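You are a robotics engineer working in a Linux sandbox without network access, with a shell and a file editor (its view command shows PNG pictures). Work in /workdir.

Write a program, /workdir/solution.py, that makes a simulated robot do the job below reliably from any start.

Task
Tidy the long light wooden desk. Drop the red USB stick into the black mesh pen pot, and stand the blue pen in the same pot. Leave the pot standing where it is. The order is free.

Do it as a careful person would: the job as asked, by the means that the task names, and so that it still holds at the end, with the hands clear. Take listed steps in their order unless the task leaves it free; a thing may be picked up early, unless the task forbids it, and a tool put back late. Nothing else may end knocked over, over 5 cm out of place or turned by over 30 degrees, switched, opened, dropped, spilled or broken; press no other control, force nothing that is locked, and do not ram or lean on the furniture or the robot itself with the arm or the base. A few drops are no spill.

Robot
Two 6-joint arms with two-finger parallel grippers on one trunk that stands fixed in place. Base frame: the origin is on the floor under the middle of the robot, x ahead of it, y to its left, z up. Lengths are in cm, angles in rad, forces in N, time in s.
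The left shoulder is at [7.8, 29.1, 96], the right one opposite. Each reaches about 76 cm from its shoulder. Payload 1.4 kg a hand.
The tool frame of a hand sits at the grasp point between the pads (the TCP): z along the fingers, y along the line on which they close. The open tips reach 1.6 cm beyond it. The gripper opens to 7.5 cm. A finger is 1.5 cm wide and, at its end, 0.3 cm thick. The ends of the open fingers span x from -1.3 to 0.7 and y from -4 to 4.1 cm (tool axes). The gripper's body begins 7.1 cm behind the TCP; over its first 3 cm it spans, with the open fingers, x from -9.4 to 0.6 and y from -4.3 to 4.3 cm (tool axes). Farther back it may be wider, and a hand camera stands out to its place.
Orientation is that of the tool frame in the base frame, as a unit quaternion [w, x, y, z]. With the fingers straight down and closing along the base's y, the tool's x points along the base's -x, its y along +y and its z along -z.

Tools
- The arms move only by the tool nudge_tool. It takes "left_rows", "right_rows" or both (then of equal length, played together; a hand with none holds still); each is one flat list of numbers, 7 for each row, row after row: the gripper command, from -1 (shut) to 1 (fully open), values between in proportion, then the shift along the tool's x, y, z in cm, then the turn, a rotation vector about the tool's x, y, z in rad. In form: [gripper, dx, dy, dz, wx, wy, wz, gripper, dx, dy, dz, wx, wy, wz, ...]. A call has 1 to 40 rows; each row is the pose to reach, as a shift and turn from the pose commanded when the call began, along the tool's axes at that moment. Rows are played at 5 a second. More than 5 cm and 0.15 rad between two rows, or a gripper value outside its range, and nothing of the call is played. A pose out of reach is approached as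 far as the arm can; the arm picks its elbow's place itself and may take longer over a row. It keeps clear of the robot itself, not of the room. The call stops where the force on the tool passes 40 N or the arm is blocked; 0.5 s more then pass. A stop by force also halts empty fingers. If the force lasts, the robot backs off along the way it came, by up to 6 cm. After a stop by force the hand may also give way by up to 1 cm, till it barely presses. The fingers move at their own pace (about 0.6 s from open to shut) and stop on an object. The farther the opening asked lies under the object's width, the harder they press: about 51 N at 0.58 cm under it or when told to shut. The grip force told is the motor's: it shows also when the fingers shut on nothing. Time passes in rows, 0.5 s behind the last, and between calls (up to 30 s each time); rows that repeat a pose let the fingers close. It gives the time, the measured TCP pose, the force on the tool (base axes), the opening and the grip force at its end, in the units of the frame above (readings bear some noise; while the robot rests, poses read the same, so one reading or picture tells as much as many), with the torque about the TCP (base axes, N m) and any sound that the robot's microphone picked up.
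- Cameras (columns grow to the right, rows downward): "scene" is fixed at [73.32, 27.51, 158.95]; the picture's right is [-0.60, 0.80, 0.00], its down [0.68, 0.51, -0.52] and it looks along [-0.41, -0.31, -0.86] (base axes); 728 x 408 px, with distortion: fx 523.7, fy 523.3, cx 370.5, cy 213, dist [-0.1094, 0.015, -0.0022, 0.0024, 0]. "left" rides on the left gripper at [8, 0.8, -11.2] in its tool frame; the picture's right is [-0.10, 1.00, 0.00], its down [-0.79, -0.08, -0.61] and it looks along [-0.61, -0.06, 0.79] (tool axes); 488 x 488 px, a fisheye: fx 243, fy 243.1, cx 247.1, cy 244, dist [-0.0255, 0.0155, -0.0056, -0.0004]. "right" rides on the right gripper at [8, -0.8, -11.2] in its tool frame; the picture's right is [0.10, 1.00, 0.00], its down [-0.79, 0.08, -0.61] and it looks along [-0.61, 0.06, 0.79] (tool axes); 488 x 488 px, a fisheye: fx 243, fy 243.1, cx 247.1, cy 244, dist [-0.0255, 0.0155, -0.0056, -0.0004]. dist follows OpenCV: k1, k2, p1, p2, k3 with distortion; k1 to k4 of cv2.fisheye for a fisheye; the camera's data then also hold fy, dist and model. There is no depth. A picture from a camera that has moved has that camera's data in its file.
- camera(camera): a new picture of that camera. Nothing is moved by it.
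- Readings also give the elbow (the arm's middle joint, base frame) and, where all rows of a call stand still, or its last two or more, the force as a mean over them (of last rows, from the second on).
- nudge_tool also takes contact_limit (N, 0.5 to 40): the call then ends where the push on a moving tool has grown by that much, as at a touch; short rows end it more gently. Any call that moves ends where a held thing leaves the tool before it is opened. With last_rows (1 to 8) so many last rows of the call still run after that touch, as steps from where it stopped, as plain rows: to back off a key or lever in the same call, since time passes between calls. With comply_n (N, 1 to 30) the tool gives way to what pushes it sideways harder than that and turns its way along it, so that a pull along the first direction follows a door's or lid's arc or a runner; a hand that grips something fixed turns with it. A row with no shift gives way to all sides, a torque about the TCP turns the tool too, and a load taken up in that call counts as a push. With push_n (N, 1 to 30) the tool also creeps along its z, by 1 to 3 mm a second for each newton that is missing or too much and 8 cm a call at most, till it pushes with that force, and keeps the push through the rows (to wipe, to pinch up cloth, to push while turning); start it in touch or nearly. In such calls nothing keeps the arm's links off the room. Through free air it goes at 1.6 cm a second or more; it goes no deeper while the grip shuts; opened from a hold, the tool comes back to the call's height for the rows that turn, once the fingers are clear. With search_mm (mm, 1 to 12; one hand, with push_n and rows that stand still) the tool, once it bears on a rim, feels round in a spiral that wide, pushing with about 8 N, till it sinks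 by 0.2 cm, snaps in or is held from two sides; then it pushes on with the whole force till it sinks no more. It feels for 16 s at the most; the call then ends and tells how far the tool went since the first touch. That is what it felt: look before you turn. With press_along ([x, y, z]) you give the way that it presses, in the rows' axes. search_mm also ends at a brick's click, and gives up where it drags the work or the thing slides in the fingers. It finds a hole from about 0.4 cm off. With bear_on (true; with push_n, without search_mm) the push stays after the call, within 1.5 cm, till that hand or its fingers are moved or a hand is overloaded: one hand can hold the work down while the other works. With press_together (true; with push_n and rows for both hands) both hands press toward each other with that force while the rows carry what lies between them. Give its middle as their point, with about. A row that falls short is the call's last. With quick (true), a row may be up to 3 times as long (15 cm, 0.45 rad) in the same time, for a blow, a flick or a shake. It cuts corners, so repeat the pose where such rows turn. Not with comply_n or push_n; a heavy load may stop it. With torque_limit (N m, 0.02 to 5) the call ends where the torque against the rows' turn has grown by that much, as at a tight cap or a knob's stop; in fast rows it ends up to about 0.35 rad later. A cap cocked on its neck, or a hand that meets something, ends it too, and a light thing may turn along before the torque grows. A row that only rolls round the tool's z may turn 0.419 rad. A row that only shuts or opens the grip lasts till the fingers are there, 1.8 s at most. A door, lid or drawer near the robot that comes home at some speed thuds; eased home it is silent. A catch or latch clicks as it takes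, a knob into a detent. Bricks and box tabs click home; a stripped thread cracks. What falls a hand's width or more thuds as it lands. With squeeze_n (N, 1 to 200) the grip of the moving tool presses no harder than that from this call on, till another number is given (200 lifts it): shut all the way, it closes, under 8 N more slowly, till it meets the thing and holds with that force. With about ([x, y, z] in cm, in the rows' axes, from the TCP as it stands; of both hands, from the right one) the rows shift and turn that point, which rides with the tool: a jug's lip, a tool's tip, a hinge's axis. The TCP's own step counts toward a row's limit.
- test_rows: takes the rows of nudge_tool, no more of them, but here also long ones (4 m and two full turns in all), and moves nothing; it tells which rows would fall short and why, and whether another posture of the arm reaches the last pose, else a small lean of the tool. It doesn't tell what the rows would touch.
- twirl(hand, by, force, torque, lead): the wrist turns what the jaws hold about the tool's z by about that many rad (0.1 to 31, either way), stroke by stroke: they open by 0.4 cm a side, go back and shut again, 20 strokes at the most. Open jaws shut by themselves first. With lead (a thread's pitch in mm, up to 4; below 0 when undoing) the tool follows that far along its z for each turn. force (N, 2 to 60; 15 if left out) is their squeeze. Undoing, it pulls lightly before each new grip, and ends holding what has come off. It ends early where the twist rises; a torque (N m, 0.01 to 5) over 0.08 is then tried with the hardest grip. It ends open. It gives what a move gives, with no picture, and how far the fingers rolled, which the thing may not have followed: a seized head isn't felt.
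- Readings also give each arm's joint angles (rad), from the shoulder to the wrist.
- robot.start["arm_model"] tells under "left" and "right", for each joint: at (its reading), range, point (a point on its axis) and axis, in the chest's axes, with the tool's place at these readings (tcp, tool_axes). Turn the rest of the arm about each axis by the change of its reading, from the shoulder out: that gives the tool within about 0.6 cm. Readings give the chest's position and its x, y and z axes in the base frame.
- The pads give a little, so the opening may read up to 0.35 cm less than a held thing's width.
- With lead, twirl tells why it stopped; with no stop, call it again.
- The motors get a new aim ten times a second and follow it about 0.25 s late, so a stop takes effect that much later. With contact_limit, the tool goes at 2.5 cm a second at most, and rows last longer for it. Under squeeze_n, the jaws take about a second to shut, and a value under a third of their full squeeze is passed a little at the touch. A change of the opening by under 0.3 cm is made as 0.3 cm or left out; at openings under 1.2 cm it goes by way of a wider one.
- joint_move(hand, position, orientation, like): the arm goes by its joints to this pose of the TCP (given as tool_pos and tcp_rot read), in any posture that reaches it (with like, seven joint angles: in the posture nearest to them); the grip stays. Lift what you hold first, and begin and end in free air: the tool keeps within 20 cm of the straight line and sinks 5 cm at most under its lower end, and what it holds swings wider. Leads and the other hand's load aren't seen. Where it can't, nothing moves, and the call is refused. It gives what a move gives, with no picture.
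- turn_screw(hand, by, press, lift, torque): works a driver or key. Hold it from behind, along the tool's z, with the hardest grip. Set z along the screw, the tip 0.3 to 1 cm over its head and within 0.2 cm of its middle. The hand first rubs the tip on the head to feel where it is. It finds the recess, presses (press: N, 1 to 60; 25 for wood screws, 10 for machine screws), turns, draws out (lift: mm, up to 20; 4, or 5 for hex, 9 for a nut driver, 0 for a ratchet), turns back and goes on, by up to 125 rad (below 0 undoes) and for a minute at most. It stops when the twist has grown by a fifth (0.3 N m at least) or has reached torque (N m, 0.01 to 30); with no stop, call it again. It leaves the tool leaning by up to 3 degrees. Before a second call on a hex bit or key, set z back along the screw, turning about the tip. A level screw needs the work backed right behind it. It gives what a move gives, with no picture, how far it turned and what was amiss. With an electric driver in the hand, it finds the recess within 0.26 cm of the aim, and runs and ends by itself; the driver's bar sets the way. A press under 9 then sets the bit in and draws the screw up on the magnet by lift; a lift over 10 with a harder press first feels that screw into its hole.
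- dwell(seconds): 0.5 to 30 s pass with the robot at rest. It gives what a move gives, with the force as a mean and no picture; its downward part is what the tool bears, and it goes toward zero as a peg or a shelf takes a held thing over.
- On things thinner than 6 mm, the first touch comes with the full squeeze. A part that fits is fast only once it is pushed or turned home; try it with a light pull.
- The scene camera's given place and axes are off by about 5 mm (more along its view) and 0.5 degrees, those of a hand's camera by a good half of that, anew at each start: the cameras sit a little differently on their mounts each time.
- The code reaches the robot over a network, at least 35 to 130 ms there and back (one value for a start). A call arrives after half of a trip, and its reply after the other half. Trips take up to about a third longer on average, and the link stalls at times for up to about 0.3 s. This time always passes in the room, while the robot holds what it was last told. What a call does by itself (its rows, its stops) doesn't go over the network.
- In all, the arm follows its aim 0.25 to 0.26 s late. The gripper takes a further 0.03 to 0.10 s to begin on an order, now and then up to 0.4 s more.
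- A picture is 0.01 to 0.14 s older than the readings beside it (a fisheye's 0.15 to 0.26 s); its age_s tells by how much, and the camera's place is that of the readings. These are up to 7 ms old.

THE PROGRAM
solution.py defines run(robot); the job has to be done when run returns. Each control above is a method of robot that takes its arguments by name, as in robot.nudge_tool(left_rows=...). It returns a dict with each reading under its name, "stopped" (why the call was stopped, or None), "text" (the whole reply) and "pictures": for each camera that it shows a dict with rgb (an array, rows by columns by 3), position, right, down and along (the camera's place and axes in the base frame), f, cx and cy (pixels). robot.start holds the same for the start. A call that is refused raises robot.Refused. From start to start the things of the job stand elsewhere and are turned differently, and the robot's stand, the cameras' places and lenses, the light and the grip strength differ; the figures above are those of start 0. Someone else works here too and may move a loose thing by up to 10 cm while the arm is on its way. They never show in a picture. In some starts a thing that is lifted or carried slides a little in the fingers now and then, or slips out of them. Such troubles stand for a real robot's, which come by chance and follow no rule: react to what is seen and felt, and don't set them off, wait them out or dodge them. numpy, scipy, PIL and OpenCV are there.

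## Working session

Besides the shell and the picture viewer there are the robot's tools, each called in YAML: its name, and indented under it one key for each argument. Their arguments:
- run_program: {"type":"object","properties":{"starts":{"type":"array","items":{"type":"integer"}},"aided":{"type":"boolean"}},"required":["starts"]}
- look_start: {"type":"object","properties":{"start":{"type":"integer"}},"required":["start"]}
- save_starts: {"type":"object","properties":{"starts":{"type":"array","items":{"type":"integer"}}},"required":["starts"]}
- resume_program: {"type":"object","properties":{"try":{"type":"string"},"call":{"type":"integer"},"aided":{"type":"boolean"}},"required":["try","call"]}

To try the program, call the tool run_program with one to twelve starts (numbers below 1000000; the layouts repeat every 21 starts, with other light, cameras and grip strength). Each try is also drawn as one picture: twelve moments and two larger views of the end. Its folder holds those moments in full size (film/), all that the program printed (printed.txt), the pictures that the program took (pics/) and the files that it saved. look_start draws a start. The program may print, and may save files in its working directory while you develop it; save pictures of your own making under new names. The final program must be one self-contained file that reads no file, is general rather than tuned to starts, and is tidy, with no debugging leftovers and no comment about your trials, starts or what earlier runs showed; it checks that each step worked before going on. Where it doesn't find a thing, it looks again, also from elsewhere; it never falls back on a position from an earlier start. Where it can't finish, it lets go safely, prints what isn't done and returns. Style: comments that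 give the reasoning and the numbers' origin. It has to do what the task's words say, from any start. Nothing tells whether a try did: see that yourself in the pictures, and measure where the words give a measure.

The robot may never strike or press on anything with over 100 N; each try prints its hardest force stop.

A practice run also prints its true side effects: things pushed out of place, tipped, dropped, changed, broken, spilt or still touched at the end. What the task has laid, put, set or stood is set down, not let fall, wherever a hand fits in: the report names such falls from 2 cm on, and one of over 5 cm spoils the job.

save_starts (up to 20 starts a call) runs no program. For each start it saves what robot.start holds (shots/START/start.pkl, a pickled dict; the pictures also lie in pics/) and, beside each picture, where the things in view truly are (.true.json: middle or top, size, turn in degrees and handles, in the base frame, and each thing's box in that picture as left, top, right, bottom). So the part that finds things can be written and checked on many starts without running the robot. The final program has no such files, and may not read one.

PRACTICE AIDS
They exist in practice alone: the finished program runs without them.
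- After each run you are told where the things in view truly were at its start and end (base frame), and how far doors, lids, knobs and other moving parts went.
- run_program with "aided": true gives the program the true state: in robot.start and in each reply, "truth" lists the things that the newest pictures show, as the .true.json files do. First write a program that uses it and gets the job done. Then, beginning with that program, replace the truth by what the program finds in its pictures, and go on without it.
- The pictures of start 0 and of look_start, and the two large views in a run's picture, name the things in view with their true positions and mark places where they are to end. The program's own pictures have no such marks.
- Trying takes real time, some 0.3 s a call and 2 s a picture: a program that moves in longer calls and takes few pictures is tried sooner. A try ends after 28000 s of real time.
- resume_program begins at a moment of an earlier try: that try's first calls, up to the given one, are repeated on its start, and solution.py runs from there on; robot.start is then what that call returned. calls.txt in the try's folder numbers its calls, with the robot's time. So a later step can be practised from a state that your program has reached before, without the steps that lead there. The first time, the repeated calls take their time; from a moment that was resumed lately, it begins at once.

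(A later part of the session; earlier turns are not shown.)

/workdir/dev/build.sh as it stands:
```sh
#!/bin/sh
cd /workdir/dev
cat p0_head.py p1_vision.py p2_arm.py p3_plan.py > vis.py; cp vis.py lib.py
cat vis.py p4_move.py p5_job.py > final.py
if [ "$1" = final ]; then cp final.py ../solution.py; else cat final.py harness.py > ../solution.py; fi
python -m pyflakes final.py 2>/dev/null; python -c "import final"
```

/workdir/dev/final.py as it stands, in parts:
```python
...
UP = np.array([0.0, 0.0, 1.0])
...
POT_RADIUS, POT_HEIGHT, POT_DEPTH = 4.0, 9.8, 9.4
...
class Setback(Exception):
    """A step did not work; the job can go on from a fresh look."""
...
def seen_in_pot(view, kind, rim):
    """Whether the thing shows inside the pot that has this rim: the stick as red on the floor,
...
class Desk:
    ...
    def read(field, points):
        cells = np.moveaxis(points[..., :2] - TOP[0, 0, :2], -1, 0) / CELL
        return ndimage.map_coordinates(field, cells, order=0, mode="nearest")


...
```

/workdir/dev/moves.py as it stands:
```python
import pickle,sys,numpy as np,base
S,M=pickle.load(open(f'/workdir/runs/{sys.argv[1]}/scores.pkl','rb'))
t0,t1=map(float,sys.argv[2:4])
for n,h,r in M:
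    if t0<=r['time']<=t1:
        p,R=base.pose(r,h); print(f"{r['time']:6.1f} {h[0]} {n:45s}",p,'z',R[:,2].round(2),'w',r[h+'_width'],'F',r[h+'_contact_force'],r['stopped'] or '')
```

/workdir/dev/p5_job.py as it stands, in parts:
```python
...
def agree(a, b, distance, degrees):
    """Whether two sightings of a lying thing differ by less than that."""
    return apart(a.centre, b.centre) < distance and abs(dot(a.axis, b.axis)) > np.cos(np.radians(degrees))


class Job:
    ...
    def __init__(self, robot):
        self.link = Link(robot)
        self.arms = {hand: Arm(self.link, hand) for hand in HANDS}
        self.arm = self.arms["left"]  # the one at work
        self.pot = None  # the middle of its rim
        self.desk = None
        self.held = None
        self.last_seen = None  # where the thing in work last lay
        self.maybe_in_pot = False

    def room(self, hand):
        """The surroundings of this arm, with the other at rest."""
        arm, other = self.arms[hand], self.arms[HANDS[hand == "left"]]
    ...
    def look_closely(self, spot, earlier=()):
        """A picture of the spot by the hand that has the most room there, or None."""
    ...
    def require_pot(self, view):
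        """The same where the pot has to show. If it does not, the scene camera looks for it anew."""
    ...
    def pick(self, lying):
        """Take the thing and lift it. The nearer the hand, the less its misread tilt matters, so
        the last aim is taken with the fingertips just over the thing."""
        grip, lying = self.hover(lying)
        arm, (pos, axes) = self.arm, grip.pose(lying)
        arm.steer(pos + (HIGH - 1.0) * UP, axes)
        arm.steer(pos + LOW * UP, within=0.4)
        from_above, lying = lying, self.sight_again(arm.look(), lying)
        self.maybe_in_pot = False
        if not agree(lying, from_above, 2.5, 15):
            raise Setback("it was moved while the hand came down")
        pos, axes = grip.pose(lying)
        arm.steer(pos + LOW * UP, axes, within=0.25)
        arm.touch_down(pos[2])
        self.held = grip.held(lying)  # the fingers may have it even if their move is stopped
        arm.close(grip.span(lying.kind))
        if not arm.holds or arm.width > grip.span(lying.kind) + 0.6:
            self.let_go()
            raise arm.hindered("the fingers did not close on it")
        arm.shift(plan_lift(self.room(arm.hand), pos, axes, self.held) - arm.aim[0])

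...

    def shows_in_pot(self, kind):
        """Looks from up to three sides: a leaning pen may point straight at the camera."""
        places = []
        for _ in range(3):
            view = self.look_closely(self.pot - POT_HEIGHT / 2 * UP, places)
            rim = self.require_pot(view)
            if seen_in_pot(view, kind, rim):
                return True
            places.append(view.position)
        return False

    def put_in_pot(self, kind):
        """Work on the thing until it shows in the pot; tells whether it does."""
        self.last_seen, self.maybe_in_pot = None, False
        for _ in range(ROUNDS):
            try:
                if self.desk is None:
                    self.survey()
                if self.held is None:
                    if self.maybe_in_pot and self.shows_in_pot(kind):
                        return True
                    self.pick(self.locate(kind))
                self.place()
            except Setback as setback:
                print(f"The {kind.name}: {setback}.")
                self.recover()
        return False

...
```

run_program:
  starts: [430,420,501,502,503,505,506,507,508,300,301,302]
  aided: true

```text
start 430: the program ran to its end; ended at 218 s after 163 calls; force stops 0; side effects: none; picture: runs/026_start430/film.png
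truly, at the start (base frame, cm): usb stick middle [56.1, -11.4, 70.4], turned -39.0 degrees; pen pot middle [57.0, 4.2, 74.9], turned 99.0 degrees; pen middle [36.6, 4.9, 70.5], turned -41.0 degrees
truly, at the end (base frame, cm): usb stick middle [58.7, 2.4, 73.3], turned 30.0 degrees; pen pot middle [57.0, 4.2, 74.9], turned 99.0 degrees; pen middle [54.7, 4.0, 77.1], turned 180.0 degrees; thick old television middle [71.2, 36.3, 99.0], turned -40.0 degrees
CHECK USB stick [(True, 7.19, [-20.0, -12.0, 19.0]), (True, 2.82, [-20.0, 13.0, 20.0]), (True, 4.72, [-23.0, 1.0, 20.0])]
The USB stick is in the pot.
The pen: it was laid down for a better grip.
The pen: it was laid down for a better grip.
   [robot] 153.8 stopped in row 8 (left hand): the held thing left the tool; the commanded pose is now the measured one
The pen: it slipped out of the fingers.
CHECK pen [(True, 0.39, [-20.0, 12.0, 19.0]), (True, 0.39, [-20.0, -12.0, 20.0]), (True, 0.51, [-11.0, -21.0, 21.0])]
The pen is in the pot.

start 420: the program ran to its end; ended at 402 s after 245 calls; force stops 0; side effects: none; picture: runs/026_start420/film.png
truly, at the start (base frame, cm): usb stick middle [45.0, -11.7, 70.4], turned 57.0 degrees; pen pot middle [54.7, 7.9, 74.9], turned 107.0 degrees; pen middle [36.2, 13.9, 70.5], turned -40.0 degrees; aa battery middle [65.6, -10.3, 70.7], turned 45.0 degrees
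truly, at the end (base frame, cm): usb stick middle [54.8, 8.7, 70.8], turned -124.0 degrees; pen pot middle [54.8, 8.0, 74.9], turned 107.0 degrees; pen middle [56.3, 10.2, 78.2], turned 53.0 degrees; pink plastic box middle [29.3, 60.5, 75.5], turned 53.0 degrees
The USB stick: it was moved while the hand came down.
The USB stick: injected loss.
CHECK USB stick [(False, 0.0, [-20.0, -13.0, 19.0]), (False, 0.0, [-20.0, 13.0, 20.0]), (False, 0.0, [-16.0, 1.0, 25.0])]
   [robot] 95.6 heard: thud
CHECK USB stick [(True, 10.59, [-20.0, -12.0, 19.0]), (True, 9.38, [-20.0, 13.0, 20.0]), (True, 6.13, [-16.0, 1.0, 25.0])]
The USB stick is in the pot.
   [robot] 141.0 stopped in row 9 (right hand): the held thing left the tool; the commanded pose is now the measured one
The pen: it slipped out of the fingers.
   [robot] 178.6 heard: thud
The pen: injected loss.
CHECK pen [(False, 0.13, [-20.0, -13.0, 20.0]), (False, 0.16, [-20.0, 13.0, 20.0]), (False, 0.15, [-23.0, 1.0, 20.0])]
The pen: no hand has room to take it.
CHECK pen [(False, 0.19, [-20.0, 13.0, 20.0]), (False, 0.15, [-20.0, -11.0, 20.0]), (False, 0.19, [-11.0, 21.0, 20.0])]
   [robot] 234.3 stopped in row 9 (right hand): the held thing left the tool; the commanded pose is now the measured one
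The pen: it slipped out of the fingers.
The pen: it was laid down for a better grip.
   [robot] 321.6 heard: thud
The pen: injected loss.
CHECK pen [(False, 0.13, [-19.0, 13.0, 20.0]), (False, 0.15, [-20.0, -11.0, 20.0]), (False, 0.15, [-10.0, 21.0, 20.0])]
CHECK pen [(True, 0.49, [-20.0, -13.0, 19.0]), (True, 0.49, [-19.0, 13.0, 20.0]), (True, 0.51, [-23.0, 1.0, 20.0])]
The pen is in the pot.

start 501: the program ran to its end; ended at 309 s after 188 calls; force stops 0; side effects: none; picture: runs/026_start501/film.png
truly, at the start (base frame, cm): usb stick middle [44.3, -23.8, 70.4], turned -118.0 degrees; pen pot middle [32.3, -13.5, 74.9], turned -123.0 degrees; pen middle [24.7, -0.8, 70.5], turned 15.0 degrees; aa battery middle [35.3, -45.0, 70.7], turned 0.0 degrees; white paper tissue middle [52.4, -60.4, 81.7], its own corners [[54.3, -66.0, 75.2], [51.3, -54.8, 75.4], [51.1, -52.5, 88.1], [53.2, -68.2, 88.1]], 11% lying open
truly, at the end (base frame, cm): usb stick middle [32.5, -14.7, 70.8], turned -166.0 degrees; pen pot middle [32.3, -13.5, 74.9], turned -123.0 degrees; pen middle [31.7, -14.1, 76.3], turned 100.0 degrees; aa battery middle [35.3, -45.0, 70.7], turned 0.0 degrees; pink plastic box middle [63.5, 22.0, 75.5], turned 8.0 degrees; white paper tissue middle [52.4, -60.4, 81.7], its own corners [[54.3, -66.0, 75.2], [51.3, -54.8, 75.4], [51.1, -52.5, 88.1], [53.2, -68.2, 88.1]], 11% lying open
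The USB stick: it does not show under the hand.
   [robot] 50.0 heard: thud
The USB stick: injected loss.
CHECK USB stick [(False, 0.0, [-14.0, -9.0, 25.0]), (False, 0.0, [-7.0, 3.0, 28.0]), (False, 0.0, [1.0, -16.0, 25.0])]
CHECK USB stick [(True, 7.16, [-14.0, -9.0, 25.0]), (True, 8.25, [-8.0, 3.0, 28.0]), (True, 5.63, [1.0, -16.0, 25.0])]
The USB stick is in the pot.
   [robot] 156.4 heard: thud
The pen: injected loss.
CHECK pen [(False, 0.12, [-11.0, 21.0, 19.0]), (False, 0.12, [12.0, 20.0, 20.0]), (False, 0.14, [-20.0, 13.0, 20.0])]
   [robot] 213.1 heard: thud
The pen: injected loss.
CHECK pen [(False, 0.17, [-14.0, -9.0, 25.0]), (False, 0.17, [-7.0, 3.0, 28.0]), (False, 0.17, [1.0, -16.0, 25.0])]
CHECK pen [(True, 0.46, [-11.0, 21.0, 19.0]), (True, 0.49, [12.0, 20.0, 20.0]), (True, 0.45, [-20.0, 12.0, 20.0])]
The pen is in the pot.

start 502: the program ran to its end; ended at 533 s after 286 calls; force stops 0; side effects: none; picture: runs/026_start502/film.png
truly, at the start (base frame, cm): usb stick middle [59.1, -16.8, 70.4], turned 108.0 degrees; pen pot middle [45.3, -10.1, 74.9], turned 131.0 degrees; pen middle [46.8, 8.1, 70.5], turned -133.0 degrees
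truly, at the end (base frame, cm): usb stick middle [46.2, -9.7, 70.8], turned 88.0 degrees; pen pot middle [45.3, -10.1, 74.9], turned 131.0 degrees; pen middle [45.6, -10.6, 76.2], turned 129.0 degrees; pink plastic box middle [29.4, 53.4, 75.5], turned 53.0 degrees
The USB stick: the fingers did not close on it.
The USB stick: the hand did not get down to the desk.
   [robot] 114.9 heard: thud
The USB stick: injected loss.
CHECK USB stick [(False, 0.0, [-14.0, -9.0, 24.0]), (False, 0.0, [-14.0, 7.0, 25.0]), (False, 0.0, [1.0, -23.0, 20.0])]
The USB stick: it does not show under the hand.
CHECK USB stick [(False, 0.0, [-11.0, 21.0, 20.0]), (False, 0.0, [-20.0, 13.0, 20.0]), (False, 0.0, [-14.0, -9.0, 25.0])]
The USB stick: it does not show under the hand.
CHECK USB stick [(False, 0.0, [-11.0, 21.0, 20.0]), (False, 0.0, [-20.0, 13.0, 20.0]), (False, 0.0, [-14.0, -9.0, 25.0])]
   [robot] 289.7 heard: thud
CHECK USB stick [(True, 5.76, [-11.0, 20.0, 20.0]), (True, 6.97, [-20.0, 13.0, 20.0]), (True, 6.41, [-14.0, -9.0, 25.0])]
The USB stick is in the pot.
   [robot] 338.7 heard: thud, thud
The pen: injected loss.
CHECK pen [(False, 0.13, [-11.0, 21.0, 20.0]), (False, 0.16, [-20.0, 13.0, 20.0]), (False, 0.27, [-14.0, -9.0, 25.0])]
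   [robot] 413.5 heard: thud
The pen: injected loss.
CHECK pen [(False, 0.17, [-14.0, -9.0, 25.0]), (False, 0.15, [-23.0, -1.0, 20.0]), (False, 0.12, [1.0, -23.0, 20.0])]
The pen: the looks do not agree on where it lies.
CHECK pen [(False, 0.1, [-20.0, 13.0, 19.0]), (False, 0.09, [1.0, 24.0, 20.0]), (False, 0.17, [-14.0, -9.0, 25.0])]
CHECK pen [(True, 0.53, [-20.0, 13.0, 19.0]), (True, 0.42, [1.0, 24.0, 20.0]), (True, 0.52, [-14.0, -9.0, 25.0])]
The pen is in the pot.

start 503: the program ran to its end; ended at 345 s after 217 calls; force stops 0; side effects: pen was dropped, not set down; picture: runs/026_start503/film.png
truly, at the start (base frame, cm): usb stick middle [58.5, -22.1, 70.4], turned -67.0 degrees; pen pot middle [46.7, 3.5, 74.9], turned -12.0 degrees; pen middle [33.3, 19.7, 70.5], turned 3.0 degrees
truly, at the end (base frame, cm): usb stick middle [47.2, 3.2, 70.8], turned 101.0 degrees; pen pot middle [46.7, 3.6, 74.9], turned -12.0 degrees; pen middle [49.1, 3.4, 78.0], turned -6.0 degrees; pink plastic box middle [29.3, 60.5, 75.5], turned 53.0 degrees
   [robot] 35.4 heard: thud
The USB stick: injected loss.
CHECK USB stick [(False, 0.0, [-20.0, -12.0, 20.0]), (False, 0.0, [1.0, -24.0, 20.0]), (False, 0.0, [-14.0, 9.0, 25.0])]
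   [robot] 101.0 heard: thud
CHECK USB stick [(True, 10.84, [-20.0, -12.0, 20.0]), (True, 9.64, [1.0, -23.0, 20.0]), (True, 7.14, [-14.0, 9.0, 25.0])]
The USB stick is in the pot.
The pen: it was moved while the hand came down.
   [robot] 158.9 heard: thud
The pen: injected loss.
CHECK pen [(False, 0.2, [-14.0, 9.0, 25.0]), (True, 0.31, [-23.0, 1.0, 20.0]), (False, 0.14, [0.0, 24.0, 20.0])]
   [robot] 221.9 heard: thud
The pen: injected loss.
CHECK pen [(False, 0.16, [-20.0, -12.0, 19.0]), (False, 0.12, [0.0, -23.0, 20.0]), (False, 0.15, [-14.0, 9.0, 25.0])]
The pen: it was laid down for a better grip.
CHECK pen [(True, 0.5, [-14.0, 9.0, 25.0]), (True, 0.4, [1.0, 24.0, 20.0]), (True, 0.47, [-23.0, 1.0, 20.0])]
The pen is in the pot.

start 505: the program ran to its end; ended at 345 s after 218 calls; force stops 0; side effects: pen was dropped, not set down; picture: runs/026_start505/film.png
truly, at the start (base frame, cm): usb stick middle [56.8, -26.3, 70.4], turned 45.0 degrees; pen pot middle [37.5, -10.0, 74.9], turned 11.0 degrees; pen middle [52.7, 3.9, 70.5], turned 126.0 degrees
truly, at the end (base frame, cm): usb stick middle [37.7, -9.7, 70.8], turned -85.0 degrees; pen pot middle [37.5, -10.1, 74.9], turned 11.0 degrees; pen middle [38.0, -9.7, 76.2], turned -152.0 degrees; pink plastic box middle [25.8, 56.9, 75.5], turned 53.0 degrees; thick old television middle [71.2, 29.2, 99.0], turned -40.0 degrees
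   [robot] 28.7 heard: thud
The USB stick: injected loss.
CHECK USB stick [(False, 0.0, [-14.0, -9.0, 25.0]), (False, 0.0, [1.0, -16.0, 25.0]), (False, 0.0, [-15.0, 7.0, 25.0])]
The USB stick: it was laid down for a better grip.
CHECK USB stick [(True, 5.23, [-8.0, 14.0, 25.0]), (True, 7.68, [-20.0, 12.0, 20.0]), (True, 6.05, [-14.0, -9.0, 25.0])]
The USB stick is in the pot.
   [robot] 177.9 heard: thud
The pen: injected loss.
CHECK pen [(False, 0.17, [-14.0, -9.0, 25.0]), (False, 0.17, [1.0, -16.0, 25.0]), (False, 0.17, [-14.0, 7.0, 25.0])]
   [robot] 226.8 stopped in row 6 (left hand): the held thing left the tool; the commanded pose is now the measured one
The pen: it slipped out of the fingers.
The pen: injected loss.
CHECK pen [(False, 0.16, [-7.0, 15.0, 25.0]), (False, 0.16, [-20.0, 12.0, 20.0]), (False, 0.17, [-14.0, -9.0, 25.0])]
CHECK pen [(True, 0.54, [-13.0, -8.0, 25.0]), (True, 0.5, [1.0, -16.0, 25.0]), (True, 0.51, [-14.0, 7.0, 25.0])]
The pen is in the pot.

start 506: the program ran to its end; ended at 352 s after 199 calls; force stops 0; side effects: none; picture: runs/026_start506/film.png
truly, at the start (base frame, cm): usb stick middle [55.9, -15.9, 70.4], turned 25.0 degrees; pen pot middle [42.1, -2.3, 74.9], turned 173.0 degrees; pen middle [33.3, 15.6, 70.5], turned -80.0 degrees
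truly, at the end (base frame, cm): usb stick middle [43.1, -2.8, 70.8], turned 64.0 degrees; pen pot middle [42.1, -2.3, 74.9], turned 173.0 degrees; pen middle [42.7, -2.7, 76.2], turned -41.0 degrees; thick old television middle [67.7, 32.8, 99.0], turned -40.0 degrees; pink plastic box middle [22.3, 60.5, 75.5], turned 53.0 degrees
   [robot] 31.0 heard: thud
The USB stick: injected loss.
CHECK USB stick [(False, 0.0, [-14.0, -9.0, 25.0]), (False, 0.0, [0.0, -16.0, 25.0]), (False, 0.0, [-23.0, -1.0, 20.0])]
The USB stick: it was laid down for a better grip.
   [robot] 128.2 heard: thud
CHECK USB stick [(True, 7.34, [-14.0, -9.0, 25.0]), (True, 6.81, [0.0, -16.0, 25.0]), (True, 9.6, [-24.0, -1.0, 20.0])]
The USB stick is in the pot.
   [robot] 179.7 heard: thud
The pen: injected loss.
CHECK pen [(False, 0.16, [-14.0, 9.0, 25.0]), (False, 0.16, [1.0, 16.0, 25.0]), (False, 0.13, [-23.0, 1.0, 20.0])]
   [robot] 255.0 heard: thud
The pen: injected loss.
CHECK pen [(False, 0.19, [-14.0, -9.0, 25.0]), (False, 0.18, [0.0, -16.0, 25.0]), (False, 0.14, [-23.0, -1.0, 20.0])]
CHECK pen [(True, 0.69, [-14.0, 9.0, 25.0]), (True, 0.63, [1.0, 16.0, 25.0]), (True, 0.75, [-23.0, 1.0, 20.0])]
The pen is in the pot.

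start 507: the program ran to its end; ended at 346 s after 194 calls; force stops 0; side effects: none; picture: runs/026_start507/film.png
truly, at the start (base frame, cm): usb stick middle [51.1, -13.4, 70.4], turned -25.0 degrees; pen pot middle [39.0, -6.9, 74.9], turned -57.0 degrees; pen middle [23.5, 7.3, 70.5], turned -8.0 degrees
truly, at the end (base frame, cm): usb stick middle [38.6, -6.2, 70.8], turned 50.0 degrees; pen pot middle [39.0, -6.9, 74.9], turned -57.0 degrees; pen middle [39.3, -7.5, 76.2], turned -56.0 degrees; aa battery middle [51.9, -24.0, 70.7], turned 45.0 degrees; pink plastic box middle [25.8, 56.9, 75.5], turned 53.0 degrees; thick old television middle [71.2, 29.2, 99.0], turned -40.0 degrees
   [robot] 31.6 heard: thud
The USB stick: injected loss.
CHECK USB stick [(False, 0.0, [-14.0, -9.0, 25.0]), (False, 0.0, [1.0, -16.0, 25.0]), (False, 0.0, [-14.0, 7.0, 25.0])]
CHECK USB stick [(True, 6.38, [-14.0, -9.0, 25.0]), (True, 7.05, [0.0, -16.0, 25.0]), (True, 7.55, [-15.0, 7.0, 25.0])]
The USB stick is in the pot.
   [robot] 133.8 stopped in row 8 (left hand): the held thing left the tool; the commanded pose is now the measured one
The pen: it slipped out of the fingers.
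   [robot] 169.8 heard: thud
The pen: injected loss.
CHECK pen [(False, 0.16, [-7.0, 15.0, 25.0]), (False, 0.14, [-20.0, 13.0, 20.0]), (False, 0.16, [-14.0, -9.0, 25.0])]
   [robot] 245.4 heard: thud
The pen: injected loss.
CHECK pen [(False, 0.16, [-14.0, -9.0, 25.0]), (False, 0.16, [0.0, -16.0, 25.0]), (False, 0.17, [-14.0, 7.0, 25.0])]
CHECK pen [(True, 0.69, [-8.0, 14.0, 25.0]), (True, 0.72, [-20.0, 12.0, 20.0]), (True, 0.62, [-14.0, -9.0, 25.0])]
The pen is in the pot.

start 508: the program ran to its end; ended at 387 s after 231 calls; force stops 0; side effects: none; picture: runs/026_start508/film.png
truly, at the start (base frame, cm): usb stick middle [57.6, -26.2, 70.4], turned -69.0 degrees; pen pot middle [61.2, -3.0, 74.9], turned -98.0 degrees; pen middle [40.9, 2.6, 70.5], turned 15.0 degrees
truly, at the end (base frame, cm): usb stick middle [60.7, -3.0, 70.8], turned -114.0 degrees; pen pot middle [61.4, -3.0, 74.9], turned -98.0 degrees; pen middle [61.5, -3.7, 76.3], turned -68.0 degrees; pink plastic box middle [29.4, 53.4, 75.5], turned 53.0 degrees
The USB stick: injected loss.
CHECK USB stick [(False, 0.0, [-20.0, -12.0, 20.0]), (False, 0.0, [-20.0, 13.0, 20.0]), (False, 0.0, [-11.0, 21.0, 20.0])]
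CHECK USB stick [(True, 9.75, [-20.0, -12.0, 19.0]), (True, 9.5, [-23.0, -1.0, 20.0]), (True, 7.09, [-11.0, 21.0, 20.0])]
The USB stick is in the pot.
   [robot] 163.0 heard: thud
The pen: injected loss.
CHECK pen [(False, 0.15, [-20.0, 12.0, 20.0]), (False, 0.15, [-20.0, -13.0, 20.0]), (False, 0.13, [-11.0, -21.0, 20.0])]
The pen: the looks do not agree on where it lies.
CHECK pen [(False, 0.15, [-20.0, -13.0, 20.0]), (False, 0.17, [-23.0, -1.0, 20.0]), (False, 0.13, [-11.0, -20.0, 20.0])]
The pen: it was laid down for a better grip.
   [robot] 308.1 heard: thud
The pen: injected loss.
CHECK pen [(False, 0.16, [-20.0, -12.0, 20.0]), (False, 0.16, [-20.0, 13.0, 20.0]), (False, 0.17, [-11.0, 21.0, 20.0])]
CHECK pen [(True, 0.66, [-20.0, 13.0, 19.0]), (True, 0.48, [-20.0, -13.0, 20.0]), (True, 0.52, [-11.0, -21.0, 20.0])]
The pen is in the pot.

start 300: the program ran to its end; ended at 183 s after 116 calls; force stops 0; side effects: none; picture: runs/026_start300/film.png
truly, at the start (base frame, cm): usb stick middle [56.8, -29.3, 70.4], turned -179.0 degrees; pen pot middle [46.1, -16.0, 74.9], turned 7.0 degrees; pen middle [34.2, -2.7, 70.5], turned -11.0 degrees
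truly, at the end (base frame, cm): usb stick middle [45.9, -16.0, 70.8], turned -29.0 degrees; pen pot middle [45.5, -16.2, 74.9], turned 7.0 degrees; pen middle [45.7, -17.1, 76.5], turned -53.0 degrees; pink plastic box middle [25.8, 56.9, 75.5], turned 53.0 degrees; thick old television middle [71.2, 29.2, 99.0], turned -40.0 degrees
The USB stick: it was moved while the hand came down.
   [robot] 46.8 heard: thud
The USB stick: injected loss.
CHECK USB stick [(False, 0.0, [-14.0, -8.0, 25.0]), (False, 0.0, [-15.0, 7.0, 25.0]), (False, 0.0, [-1.0, -1.0, 29.0])]
CHECK USB stick [(True, 7.08, [-14.0, -9.0, 25.0]), (True, 7.31, [-15.0, 7.0, 25.0]), (True, 7.94, [1.0, -16.0, 25.0])]
The USB stick is in the pot.
CHECK pen [(True, 0.7, [-11.0, 21.0, 19.0]), (True, 0.54, [-14.0, -9.0, 25.0]), (True, 0.73, [-23.0, -1.0, 20.0])]
The pen is in the pot.

start 301: the program ran to its end; ended at 282 s after 170 calls; force stops 0; side effects: none; picture: runs/026_start301/film.png
truly, at the start (base frame, cm): usb stick middle [51.8, -15.4, 70.4], turned -7.0 degrees; pen pot middle [41.5, -0.2, 74.9], turned -51.0 degrees; pen middle [39.2, 12.7, 70.5], turned 78.0 degrees
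truly, at the end (base frame, cm): usb stick middle [41.7, -0.7, 70.8], turned 94.0 degrees; pen pot middle [41.5, -0.2, 74.9], turned -51.0 degrees; pen middle [41.1, -0.7, 76.2], turned 77.0 degrees; pink plastic box middle [29.3, 60.5, 75.5], turned 53.0 degrees
   [robot] 34.0 heard: thud
The USB stick: injected loss.
CHECK USB stick [(False, 0.0, [-14.0, -9.0, 24.0]), (False, 0.0, [0.0, -16.0, 25.0]), (False, 0.0, [-23.0, -1.0, 20.0])]
   [robot] 85.6 heard: thud
CHECK USB stick [(True, 5.81, [-14.0, 9.0, 25.0]), (True, 6.18, [1.0, 16.0, 25.0]), (True, 8.93, [-23.0, 1.0, 20.0])]
The USB stick is in the pot.
   [robot] 139.3 heard: thud, thud
The pen: injected loss.
CHECK pen [(False, 0.16, [-14.0, 9.0, 25.0]), (False, 0.16, [1.0, 16.0, 25.0]), (False, 0.16, [-23.0, 1.0, 20.0])]
   [robot] 198.0 heard: thud
The pen: injected loss.
CHECK pen [(False, 0.17, [-14.0, -9.0, 25.0]), (False, 0.17, [1.0, -16.0, 25.0]), (False, 0.12, [-23.0, -1.0, 20.0])]
CHECK pen [(True, 0.54, [-14.0, 9.0, 24.0]), (True, 0.6, [1.0, 16.0, 25.0]), (True, 0.54, [-23.0, 1.0, 20.0])]
The pen is in the pot.

start 302: the program ran to its end; ended at 349 s after 224 calls; force stops 0; side effects: none; picture: runs/026_start302/film.png
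truly, at the start (base frame, cm): usb stick middle [53.7, -16.6, 70.4], turned -24.0 degrees; pen pot middle [52.3, -4.4, 74.9], turned 50.0 degrees; pen middle [34.1, 20.5, 70.5], turned 81.0 degrees
truly, at the end (base frame, cm): usb stick middle [53.2, -4.6, 70.8], turned -122.0 degrees; pen pot middle [52.4, -4.4, 74.9], turned 50.0 degrees; pen middle [52.6, -3.9, 76.3], turned -134.0 degrees; thick old television middle [67.7, 32.7, 99.0], turned -40.0 degrees; pink plastic box middle [22.3, 60.5, 75.5], turned 53.0 degrees; aa battery middle [61.2, -18.3, 70.7], turned 45.0 degrees
   [robot] 32.6 heard: thud
The USB stick: injected loss.
CHECK USB stick [(False, 0.0, [-20.0, -12.0, 19.0]), (False, 0.0, [-21.0, 11.0, 20.0]), (False, 0.0, [-11.0, -21.0, 20.0])]
The USB stick: it was moved while the hand came down.
CHECK USB stick [(True, 7.78, [-14.0, -9.0, 25.0]), (True, 10.69, [-23.0, -1.0, 20.0]), (True, 10.52, [1.0, -23.0, 20.0])]
The USB stick is in the pot.
   [robot] 147.3 heard: thud
The pen: injected loss.
CHECK pen [(False, 0.17, [-20.0, 13.0, 20.0]), (False, 0.17, [1.0, 23.0, 20.0]), (False, 0.16, [-23.0, 1.0, 19.0])]
   [robot] 199.3 heard: thud
The pen: injected loss.
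CHECK pen [(False, 0.18, [-20.0, -12.0, 19.0]), (False, 0.14, [-21.0, 11.0, 20.0]), (False, 0.14, [0.0, -24.0, 20.0])]
The pen: it was laid down for a better grip.
CHECK pen [(True, 0.57, [-20.0, -12.0, 19.0]), (True, 0.52, [-21.0, 11.0, 20.0]), (True, 0.51, [1.0, -24.0, 20.0])]
The pen is in the pot.
```

```bash
cd /workdir/dev; for s in 503 505 506; do echo == $s; python moves.py 026_start$s 120 600 | grep "place" | grep -v "lay_down" | cut -c1-150 | tail -22; done; grep -l "dropped" ../runs/*/printed.txt | head
```

```text
== 503
 157.3 l travel<go<go_to_pose<place                    [50.26  6.91 94.45] z [ 0.49 -0.85 -0.17] w 0.76 F [-0.4, -0.4, 2.1] 
 158.9 l set_opening<let_go<place                      [50.32  6.89 94.63] z [ 0.5  -0.85 -0.16] w 2.05 F [0.3, -0.9, 2.3] 
 217.3 r travel<go<go_to_pose<place                    [ 45.73 -13.91  98.57] z [ 0.54  0.35 -0.77] w 0.82 F [-7.3, -2.7, -3.3] 
 220.3 r travel<go<go_to_pose<place                    [53.2  11.13 94.8 ] z [ 0.63  0.62 -0.47] w 0.82 F [-8.4, -8.8, -0.6] 
 221.9 r set_opening<let_go<place                      [53.35 11.22 95.07] z [ 0.63  0.63 -0.46] w 2.15 F [-1.9, -2.2, 0.0] 
 311.1 l travel<go<go_to_pose<place<place              [36.75  6.01 93.28] z [ 0.87 -0.23 -0.44] w 0.76 F [3.5, -2.4, 0.1] 
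 314.0 l shift<steer<place<place                       [47.72  2.3  95.83] z [ 0.95 -0.25 -0.2 ] w 0.76 F [-3.6, 1.7, 0.7] 
 315.2 l shift<steer<place<place                       [48.14  2.02 95.93] z [ 0.95 -0.25 -0.19] w 0.76 F [-4.3, 1.9, 0.3] 
 316.7 l shift<steer<place<place                       [48.28  2.1  89.39] z [ 0.95 -0.25 -0.18] w 0.76 F [-0.7, -1.2, 2.9] 
 318.0 l shift<steer<place<place                       [47.95  2.77 88.33] z [ 0.95 -0.25 -0.18] w 0.76 F [0.0, -1.2, 1.8] 
 319.6 l shift<steer<place<place                       [47.51  3.   84.99] z [ 0.95 -0.25 -0.18] w 0.76 F [0.0, 0.7, 3.2] 
 320.4 l shift<sink<place<place                        [47.45  3.07 84.55] z [ 0.95 -0.25 -0.19] w 0.76 F [0.4, -0.9, 2.3] 
 321.1 l shift<sink<place<place                        [47.48  3.05 84.43] z [ 0.95 -0.25 -0.18] w 0.76 F [-1.7, -0.3, 2.4] 
 321.9 l shift<sink<place<place                        [47.47  2.91 84.4 ] z [ 0.95 -0.25 -0.17] w 0.76 F [-2.5, 2.6, 6.3] 
 322.6 l shift<sink<place<place                        [47.59  2.98 84.34] z [ 0.96 -0.25 -0.16] w 0.76 F [-1.7, 2.1, 4.7] 
 324.6 l set_opening<let_go<place<place                [47.58  2.94 84.43] z [ 0.96 -0.25 -0.15] w 2.08 F [-1.5, 0.3, 0.4] 
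 326.4 l shift<place<place                             [42.    4.63 87.86] z [ 0.95 -0.25 -0.18] w 2.08 F [2.7, -2.0, -2.5] 
 327.1 l shift<back_off<place<place                    [41.95  4.7  89.2 ] z [ 0.95 -0.25 -0.18] w 2.08 F [-0.3, 0.7, -1.4] 
== 505
 129.8 l shift<steer<place<place                       [36.31 -9.72 82.17] z [ 0.45 -0.46 -0.76] w 1.69 F [0.2, 0.1, 2.7] 
 131.3 l set_opening<let_go<place<place                [36.31 -9.71 82.13] z [ 0.45 -0.46 -0.76] w 2.99 F [0.8, -0.3, 2.0] 
 133.3 l shift<place<place                             [33.72 -6.96 89.72] z [ 0.45 -0.46 -0.77] w 2.99 F [2.7, -3.8, 0.0] 
 175.9 r travel<go<go_to_pose<place                    [42.83 -2.79 93.5 ] z [ 0.26  0.95 -0.18] w 0.86 F [3.7, 1.9, -2.0] 
 177.9 r set_opening<let_go<place                      [42.78 -2.73 93.49] z [ 0.25  0.95 -0.18] w 2.16 F [0.3, -0.2, -0.3] 
 264.3 l travel<go<go_to_pose<place                    [44.71 -1.89 93.22] z [ 0.32 -0.29 -0.9 ] w 0.76 F [1.5, -0.4, 0.1] 
 266.1 l travel<go<go_to_pose<place                    [44.4  -5.11 95.37] z [ 0.35 -0.35 -0.87] w 0.76 F [-8.5, 8.0, -3.6] 
 268.5 l set_opening<let_go<place                      [44.46 -5.07 95.47] z [ 0.35 -0.35 -0.87] w 2.09 F [0.0, 0.9, -0.2] 
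 310.1 r travel<go<go_to_pose<place<place              [ 34.86 -13.39  94.72] z [ 0.66  0.36 -0.66] w 0.86 F [3.3, 2.8, 1.7] 
 311.4 r travel<go<go_to_pose<place<place              [ 33.32 -14.17  94.83] z [ 0.72  0.4  -0.57] w 0.86 F [2.5, 2.4, 2.2] 
 313.5 r shift<steer<place<place                       [ 38.93 -10.93  94.44] z [ 0.71  0.4  -0.57] w 0.86 F [-3.9, -0.3, -0.1] 
 314.6 r shift<steer<place<place                       [ 39.6  -10.46  95.22] z [ 0.72  0.41 -0.56] w 0.86 F [-3.5, -1.7, -1.5] 
 316.2 r shift<steer<place<place                       [ 38.9  -10.75  88.28] z [ 0.72  0.41 -0.56] w 0.86 F [1.7, 0.6, 2.9] 
 317.6 r shift<steer<place<place                       [ 38.79 -10.46  86.73] z [ 0.72  0.41 -0.56] w 0.86 F [0.4, -0.8, 2.2] 
 319.2 r shift<steer<place<place                       [ 38.34 -10.63  83.35] z [ 0.72  0.41 -0.56] w 0.86 F [0.0, -0.6, 3.5] 
 319.9 r shift<sink<place<place                        [ 38.27 -10.66  82.94] z [ 0.72  0.41 -0.56] w 0.86 F [0.1, -0.6, 3.2] 
 320.7 r shift<sink<place<place                        [ 38.25 -10.68  82.56] z [ 0.72  0.41 -0.56] w 0.86 F [0.9, -0.2, 1.5] 
 321.5 r shift<sink<place<place                        [ 38.29 -10.65  82.18] z [ 0.72  0.41 -0.56] w 0.86 F [1.8, 0.6, 4.6] 
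 322.3 r shift<sink<place<place                        [ 38.57 -10.48  82.16] z [ 0.73  0.42 -0.54] w 0.86 F [0.2, -0.2, 3.3] 
 323.1 r shift<sink<place<place                        [ 38.82 -10.33  82.16] z [ 0.74  0.42 -0.53] w 0.86 F [-0.6, -1.3, 3.7] 
 324.6 r set_opening<let_go<place<place                [ 38.46 -10.55  81.57] z [ 0.73  0.41 -0.55] w 2.2 F [-0.3, -0.4, 2.9] 
 326.4 r shift<place<place                             [ 34.13 -12.92  88.81] z [ 0.73  0.41 -0.55] w 2.2 F [2.9, 1.4, -0.5] 
== 506
 125.3 r shift<steer<place<place                       [40.63 -3.78 84.89] z [ 0.46  0.46 -0.76] w 1.72 F [-0.3, 0.8, 1.9] 
 126.7 r shift<steer<place<place                       [40.71 -3.61 81.99] z [ 0.46  0.46 -0.76] w 1.71 F [-0.4, 0.5, 2.7] 
 128.2 r set_opening<let_go<place<place                [40.67 -3.64 81.94] z [ 0.46  0.46 -0.76] w 3.01 F [0.2, 0.6, 0.4] 
 130.2 r shift<place<place                             [37.69 -6.29 89.7 ] z [ 0.45  0.45 -0.77] w 3.01 F [4.2, 4.4, -1.4] 
 175.4 l travel<go<go_to_pose<place                    [45.44  7.91 90.24] z [ 0.55 -0.46 -0.69] w 0.9 F [0.4, 0.3, -0.5] 
 178.2 l travel<go<go_to_pose<place                    [49.66  1.95 94.95] z [ 0.62 -0.61 -0.49] w 0.9 F [-5.0, 3.2, 0.0] 
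 179.7 l set_opening<let_go<place                      [49.68  1.96 94.98] z [ 0.62 -0.61 -0.49] w 2.18 F [-3.4, 3.1, -0.1] 
 253.0 r travel<go<go_to_pose<place                    [37.83  6.51 92.52] z [ 0.26  0.95 -0.17] w 0.8 F [5.4, 3.1, -1.9] 
 255.0 r set_opening<let_go<place                      [37.77  6.48 92.35] z [ 0.26  0.95 -0.18] w 2.1 F [-0.2, -0.8, -0.3] 
 317.8 l travel<go<go_to_pose<place<place              [36.69  7.33 91.91] z [ 0.64 -0.55 -0.53] w 0.81 F [0.3, 1.1, -0.8] 
 319.1 l travel<go<go_to_pose<place<place              [35.46  6.1  93.44] z [ 0.64 -0.63 -0.43] w 0.81 F [1.9, -1.6, -0.5] 
 322.5 l shift<steer<place<place                       [44.3  -5.58 97.21] z [ 0.68 -0.68 -0.26] w 0.81 F [-3.4, 3.0, -0.5] 
 323.7 l shift<steer<place<place                       [44.56 -5.79 97.25] z [ 0.68 -0.68 -0.26] w 0.81 F [-3.3, 3.4, -0.1] 
 325.3 l shift<steer<place<place                       [44.29 -5.48 90.4 ] z [ 0.68 -0.68 -0.26] w 0.81 F [-0.1, -0.1, 1.6] 
 326.7 l shift<steer<place<place                       [43.49 -5.11 89.24] z [ 0.68 -0.68 -0.26] w 0.81 F [0.9, 0.7, 2.1] 
 328.2 l shift<steer<place<place                       [42.86 -4.95 85.92] z [ 0.68 -0.69 -0.26] w 0.81 F [1.0, -0.9, 2.8] 
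 329.1 l shift<sink<place<place                        [42.81 -4.91 85.41] z [ 0.68 -0.68 -0.26] w 0.81 F [1.0, 0.8, 1.3] 
 329.8 l shift<sink<place<place                        [42.78 -4.9  84.94] z [ 0.68 -0.68 -0.26] w 0.81 F [0.6, 1.0, 2.2] 
 330.6 l shift<sink<place<place                        [42.77 -4.92 84.6 ] z [ 0.68 -0.68 -0.26] w 0.81 F [-1.4, 1.4, 2.7] 
 331.4 l shift<sink<place<place                        [42.73 -4.88 84.2 ] z [ 0.68 -0.68 -0.26] w 0.81 F [-0.6, 1.3, 1.5] 
 333.0 l set_opening<let_go<place<place                [42.81 -4.95 84.31] z [ 0.68 -0.68 -0.26] w 2.11 F [1.0, 0.5, 2.3] 
 334.8 l shift<place<place                             [38.76 -1.08 89.37] z [ 0.69 -0.68 -0.26] w 2.11 F [1.5, -0.4, -5.3] 
```

View /workdir/runs/026_start505/film.png

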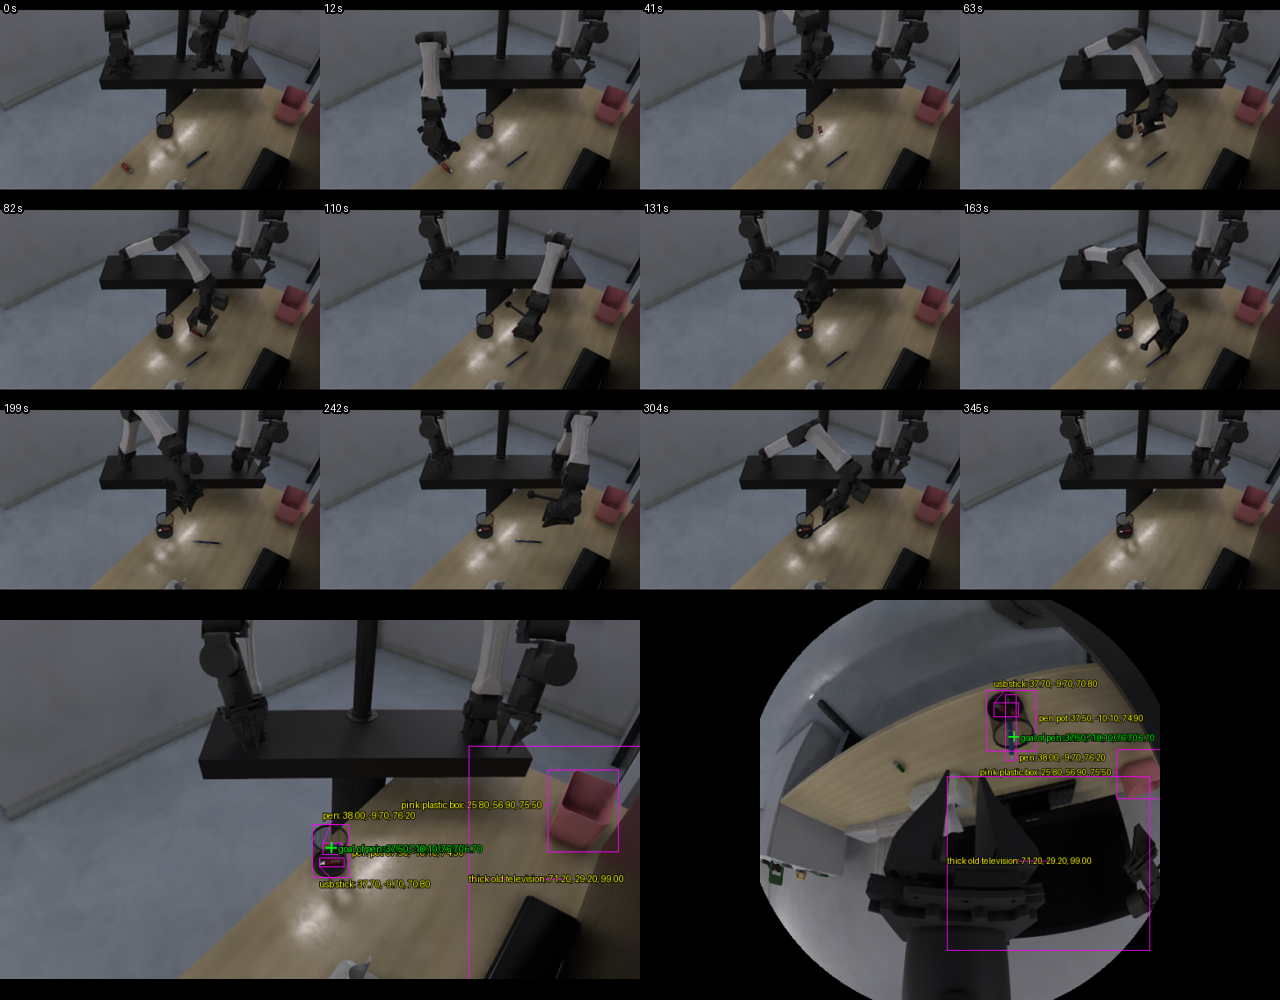

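```bash
cd /workdir; printf 'def run(robot):\n    pass\n' > solution.py; awk '$2>316 && $2<319' runs/026_start503/calls.txt; echo; awk '$2>314 && $2<317' runs/026_start505/calls.txt
```

```text
200 316.7 s nudge_tool
201 316.8 s camera
202 318.0 s nudge_tool

199 314.6 s nudge_tool
200 316.2 s nudge_tool
201 316.3 s camera
```

resume_program:
  try: "026_start503"
  call: 200
  aided: true

```text
start 503: the program ran to its end; ended at 317 s after 0 calls; force stops 0; side effects: pen is still touched; pen was dropped, not set down; picture: runs/027_start503/film.png
truly, at the start (base frame, cm): usb stick middle [58.5, -22.1, 70.4], turned -67.0 degrees; pen pot middle [46.7, 3.5, 74.9], turned -12.0 degrees; pen middle [33.3, 19.7, 70.5], turned 3.0 degrees
truly, at the end (base frame, cm): usb stick middle [47.0, 3.4, 70.8], turned 101.0 degrees; pen pot middle [46.7, 3.6, 74.9], turned -12.0 degrees; pen middle [48.6, 2.5, 83.2], turned -16.0 degrees; aa battery middle [66.3, -16.3, 70.7], turned 45.0 degrees; white paper tissue middle [79.8, -5.7, 81.7], its own corners [[85.1, -8.3, 75.2], [75.0, -2.5, 75.4], [73.3, -1.0, 88.1], [85.8, -10.7, 88.1]], 11% lying open; white tissue pack middle [79.9, -5.7, 74.4], turned 55.0 degrees; thick old television middle [74.7, 32.8, 99.0], turned -40.0 degrees
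```

resume_program:
  try: "026_start505"
  call: 200
  aided: true

```text
start 505: the program ran to its end; ended at 316 s after 0 calls; force stops 0; side effects: pen is still touched; pen was dropped, not set down; picture: runs/028_start505/film.png
truly, at the start (base frame, cm): usb stick middle [56.8, -26.3, 70.4], turned 45.0 degrees; pen pot middle [37.5, -10.0, 74.9], turned 11.0 degrees; pen middle [52.7, 3.9, 70.5], turned 126.0 degrees
truly, at the end (base frame, cm): usb stick middle [36.8, -10.3, 70.8], turned -85.0 degrees; pen pot middle [37.5, -10.1, 74.9], turned 11.0 degrees; pen middle [38.4, -10.2, 84.4], turned -153.0 degrees; white paper tissue middle [76.2, -9.2, 81.7], its own corners [[81.6, -11.8, 75.2], [71.5, -6.0, 75.4], [69.7, -4.5, 88.1], [82.3, -14.2, 88.1]], 11% lying open; aa battery middle [69.0, -26.2, 70.7], turned 45.0 degrees; pink plastic box middle [25.8, 56.9, 75.5], turned 53.0 degrees; white tissue pack middle [76.4, -9.2, 74.4], turned 55.0 degrees; thick old television middle [71.2, 29.2, 99.0], turned -40.0 degrees
```

```bash
cd /workdir/dev
python - <<'EOF'
p=open('p5_job.py').read()
p=p.replace(p[p.index("    def shows_in_pot("):p.index("    def put_in_pot(")], '''    def shows_in_pot(self, kind):
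        """Two looks from different sides have to agree: in a single one, a leaning pen may point
        straight at the camera, and one that lies behind the pot may seem to stand in it."""
        places, votes = [], []
        while max(votes.count(True), votes.count(False)) < 2:
            view = self.look_closely(self.pot - POT_HEIGHT / 2 * UP, places)
            votes.append(seen_in_pot(view, kind, self.require_pot(view)))
            places.append(view.position)
        return votes[-1]

''')
p=p.replace('''        self.maybe_in_pot = False
        if not agree(lying, from_above, 2.5, 15):
            raise Setback("it was moved while the hand came down")
''','''        if not agree(lying, from_above, 2.5, 15):
            raise Setback("it was moved while the hand came down")
        self.maybe_in_pot = False
''')
open('p5_job.py','w').write(p)
EOF
./build.sh; awk 'length>104{print FILENAME":"FNR": "length}' p*.py; grep -n -i "start\b\|trial\|run \|tried\|earlier" final.py | cut -c1-150
```

```text
p3_plan.py:41: 105
p3_plan.py:61: 106
p3_plan.py:180: 105
p4_move.py:161: 106
p5_job.py:12: 106
p5_job.py:281: 109
266:    start = np.array([*guess, 0, 0])
269:        return pot_match(view, poses) - 0.01 * np.sum(((poses - start) / scale) ** 2, axis=1)
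271:    poses = start + scale * np.random.default_rng(0).normal(size=(12000, 5))
776:def plan_look(room, spot, earlier):
779:    keeps 15 cm from its earlier places if it can, which changes the line of sight by 25 degrees."""
785:    for place in earlier:
804:        self.reading = robot.start
805:        self.wood = {camera: wood_tone(robot.start["pictures"][camera]) for camera in CAMERAS}
814:        """A new picture, or the one in an earlier reply."""
827:        start = link.robot.start
828:        self.linkage = Linkage(start["arm_model"][hand], np.array(start["chest position"]))
901:        start, frame = self.aim
903:        self.glide(lambda t: (start + np.outer(t, by),
917:        start = self.linkage.inverse(*self.aim)
918:        if np.isnan(start).any():
919:            start = self.angles
933:            """The mean tells ways apart whose worst moment is their common start or goal."""
937:        ways = [[start, goal], [start, resting(self.hand), goal]]
939:            ways += [[start, raised((start + goal) / 2, by), goal],
940:                     [start, raised(start, by), raised(goal, by), goal]]
943:        if costs(way).max() >= FORBIDDEN + room.cost(start, load):
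1039:        A slip can stop this move too, so it is tried more than once."""
1050:    def look_closely(self, spot, earlier=()):
1052:        plans = {hand: plan_look(self.room(hand), spot, earlier) for hand in HANDS}
1066:        views.append(self.link.picture("scene", self.link.robot.start))
```

```bash
cd /workdir/dev; awk 'length>100{print FILENAME":"FNR": "$0}' p*.py
```

```text
p1_vision.py:21:     wood is the yellowest large surface: its log ratio of green to blue lies 0.2 over that of grey."""
p1_vision.py:94:     of the rim that show as a dark band, of the walls as an outline, and of the foot as a dark disc."""
p1_vision.py:216:     best, score = climb(match, most * np.random.default_rng(0).uniform(-1, 1, (6000, 4)), 0.15 * most)
p1_vision.py:260:                 specks |= ndimage.binary_opening(ndimage.binary_closing(shown, iterations=6) & ~shown)
p2_arm.py:74:                  (2 * elbow + shoulder) / 3, (elbow + 2 * shoulder) / 3, shoulder, shoulder - 6 * UP]
p2_arm.py:182:         return np.max([self.cost(self.linkage.inverse(p, axes), **options) for p in positions], axis=0)
p3_plan.py:41:         """1.1 cm a side for aiming errors, and what a skew takes from fingers that reach 2.2 cm back."""
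p3_plan.py:50:             along = (self.slide + np.where(sense > 0, 2.2, 2.5) - PEN.length / 2) * np.cos(self.turn)
p3_plan.py:60:         (pos, axes), sense = replace(self, skew=self.skew - self.turn).pose(lying), self.sense(lying)
p3_plan.py:61:         return Held(lying.kind, (lying.centre - pos) @ axes, sense * lying.axis @ axes, sense, self.pitch)
p3_plan.py:65:     return room.worst([pos + height * UP for height in (0, LOW, HIGH / 2, HIGH)], axes, opening=opening)
p3_plan.py:74:     gaps = [pot_distance(to_base(pos, turned("z", share * grip.turn), from_pads), room.pot).min(axis=-1)
p3_plan.py:138:     return axes[best], cost[best] + FORBIDDEN * held.endwise  # lying across, it barely fits the mouth
p3_plan.py:152:     # Upright fingers get the most pad on a thing under 1 cm high. Tilted sideways by 18 degrees, the
p3_plan.py:180:     pos, axes = Grip(held.sense * places.axis, np.clip(held.swing, PITCHES[0], PITCHES[-1])).pose(places)
p3_plan.py:188:             + (np.maximum(15.0 - np.minimum(np.minimum(to_edge, to_clutter), to_trunk), 0) / 7.0) ** 2)
p3_plan.py:190:     taker = min(rooms.values(), key=lambda each: plan_drop(each, Grip(anywhere.axis).held(anywhere))[1])
p4_move.py:60:         """Of the measured pose, or of the nearest in reach: the model's arm may be a little short."""
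p4_move.py:122:         """Go to the goal's angles by joint moves, by way of higher poses if that gives more room."""
p4_move.py:160:         """Gently at first, so that the thing is eased between the pads and not flicked. A hand that is
p4_move.py:161:         tilted sideways lifts its lower finger off the desk as it closes, and is aimed that much lower."""
p5_job.py:12:     return apart(a.centre, b.centre) < distance and abs(dot(a.axis, b.axis)) > np.cos(np.radians(degrees))
p5_job.py:55:             points = HAND[:, :3] if self.held is None else np.vstack([HAND[:, :3], self.held.points])
p5_job.py:99:         """The same where the pot has to show. If it does not, the scene camera looks for it anew."""
p5_job.py:130:         """Bring a hand over the thing. Plan anew if its camera shows the thing elsewhere or the grip
p5_job.py:144:             if agree(lying, planned, 4.0, 20) and grip_cost(self.room(hand), grip, lying) < bearable:
p5_job.py:191:         self.arm.shift(0.6 * UP)  # this only eases the push, or the hand would jump down as it opens
p5_job.py:281:         print(f"The {kind.name} is in the pot." if done else f"Not done: the {kind.name} is not in the pot.")
```

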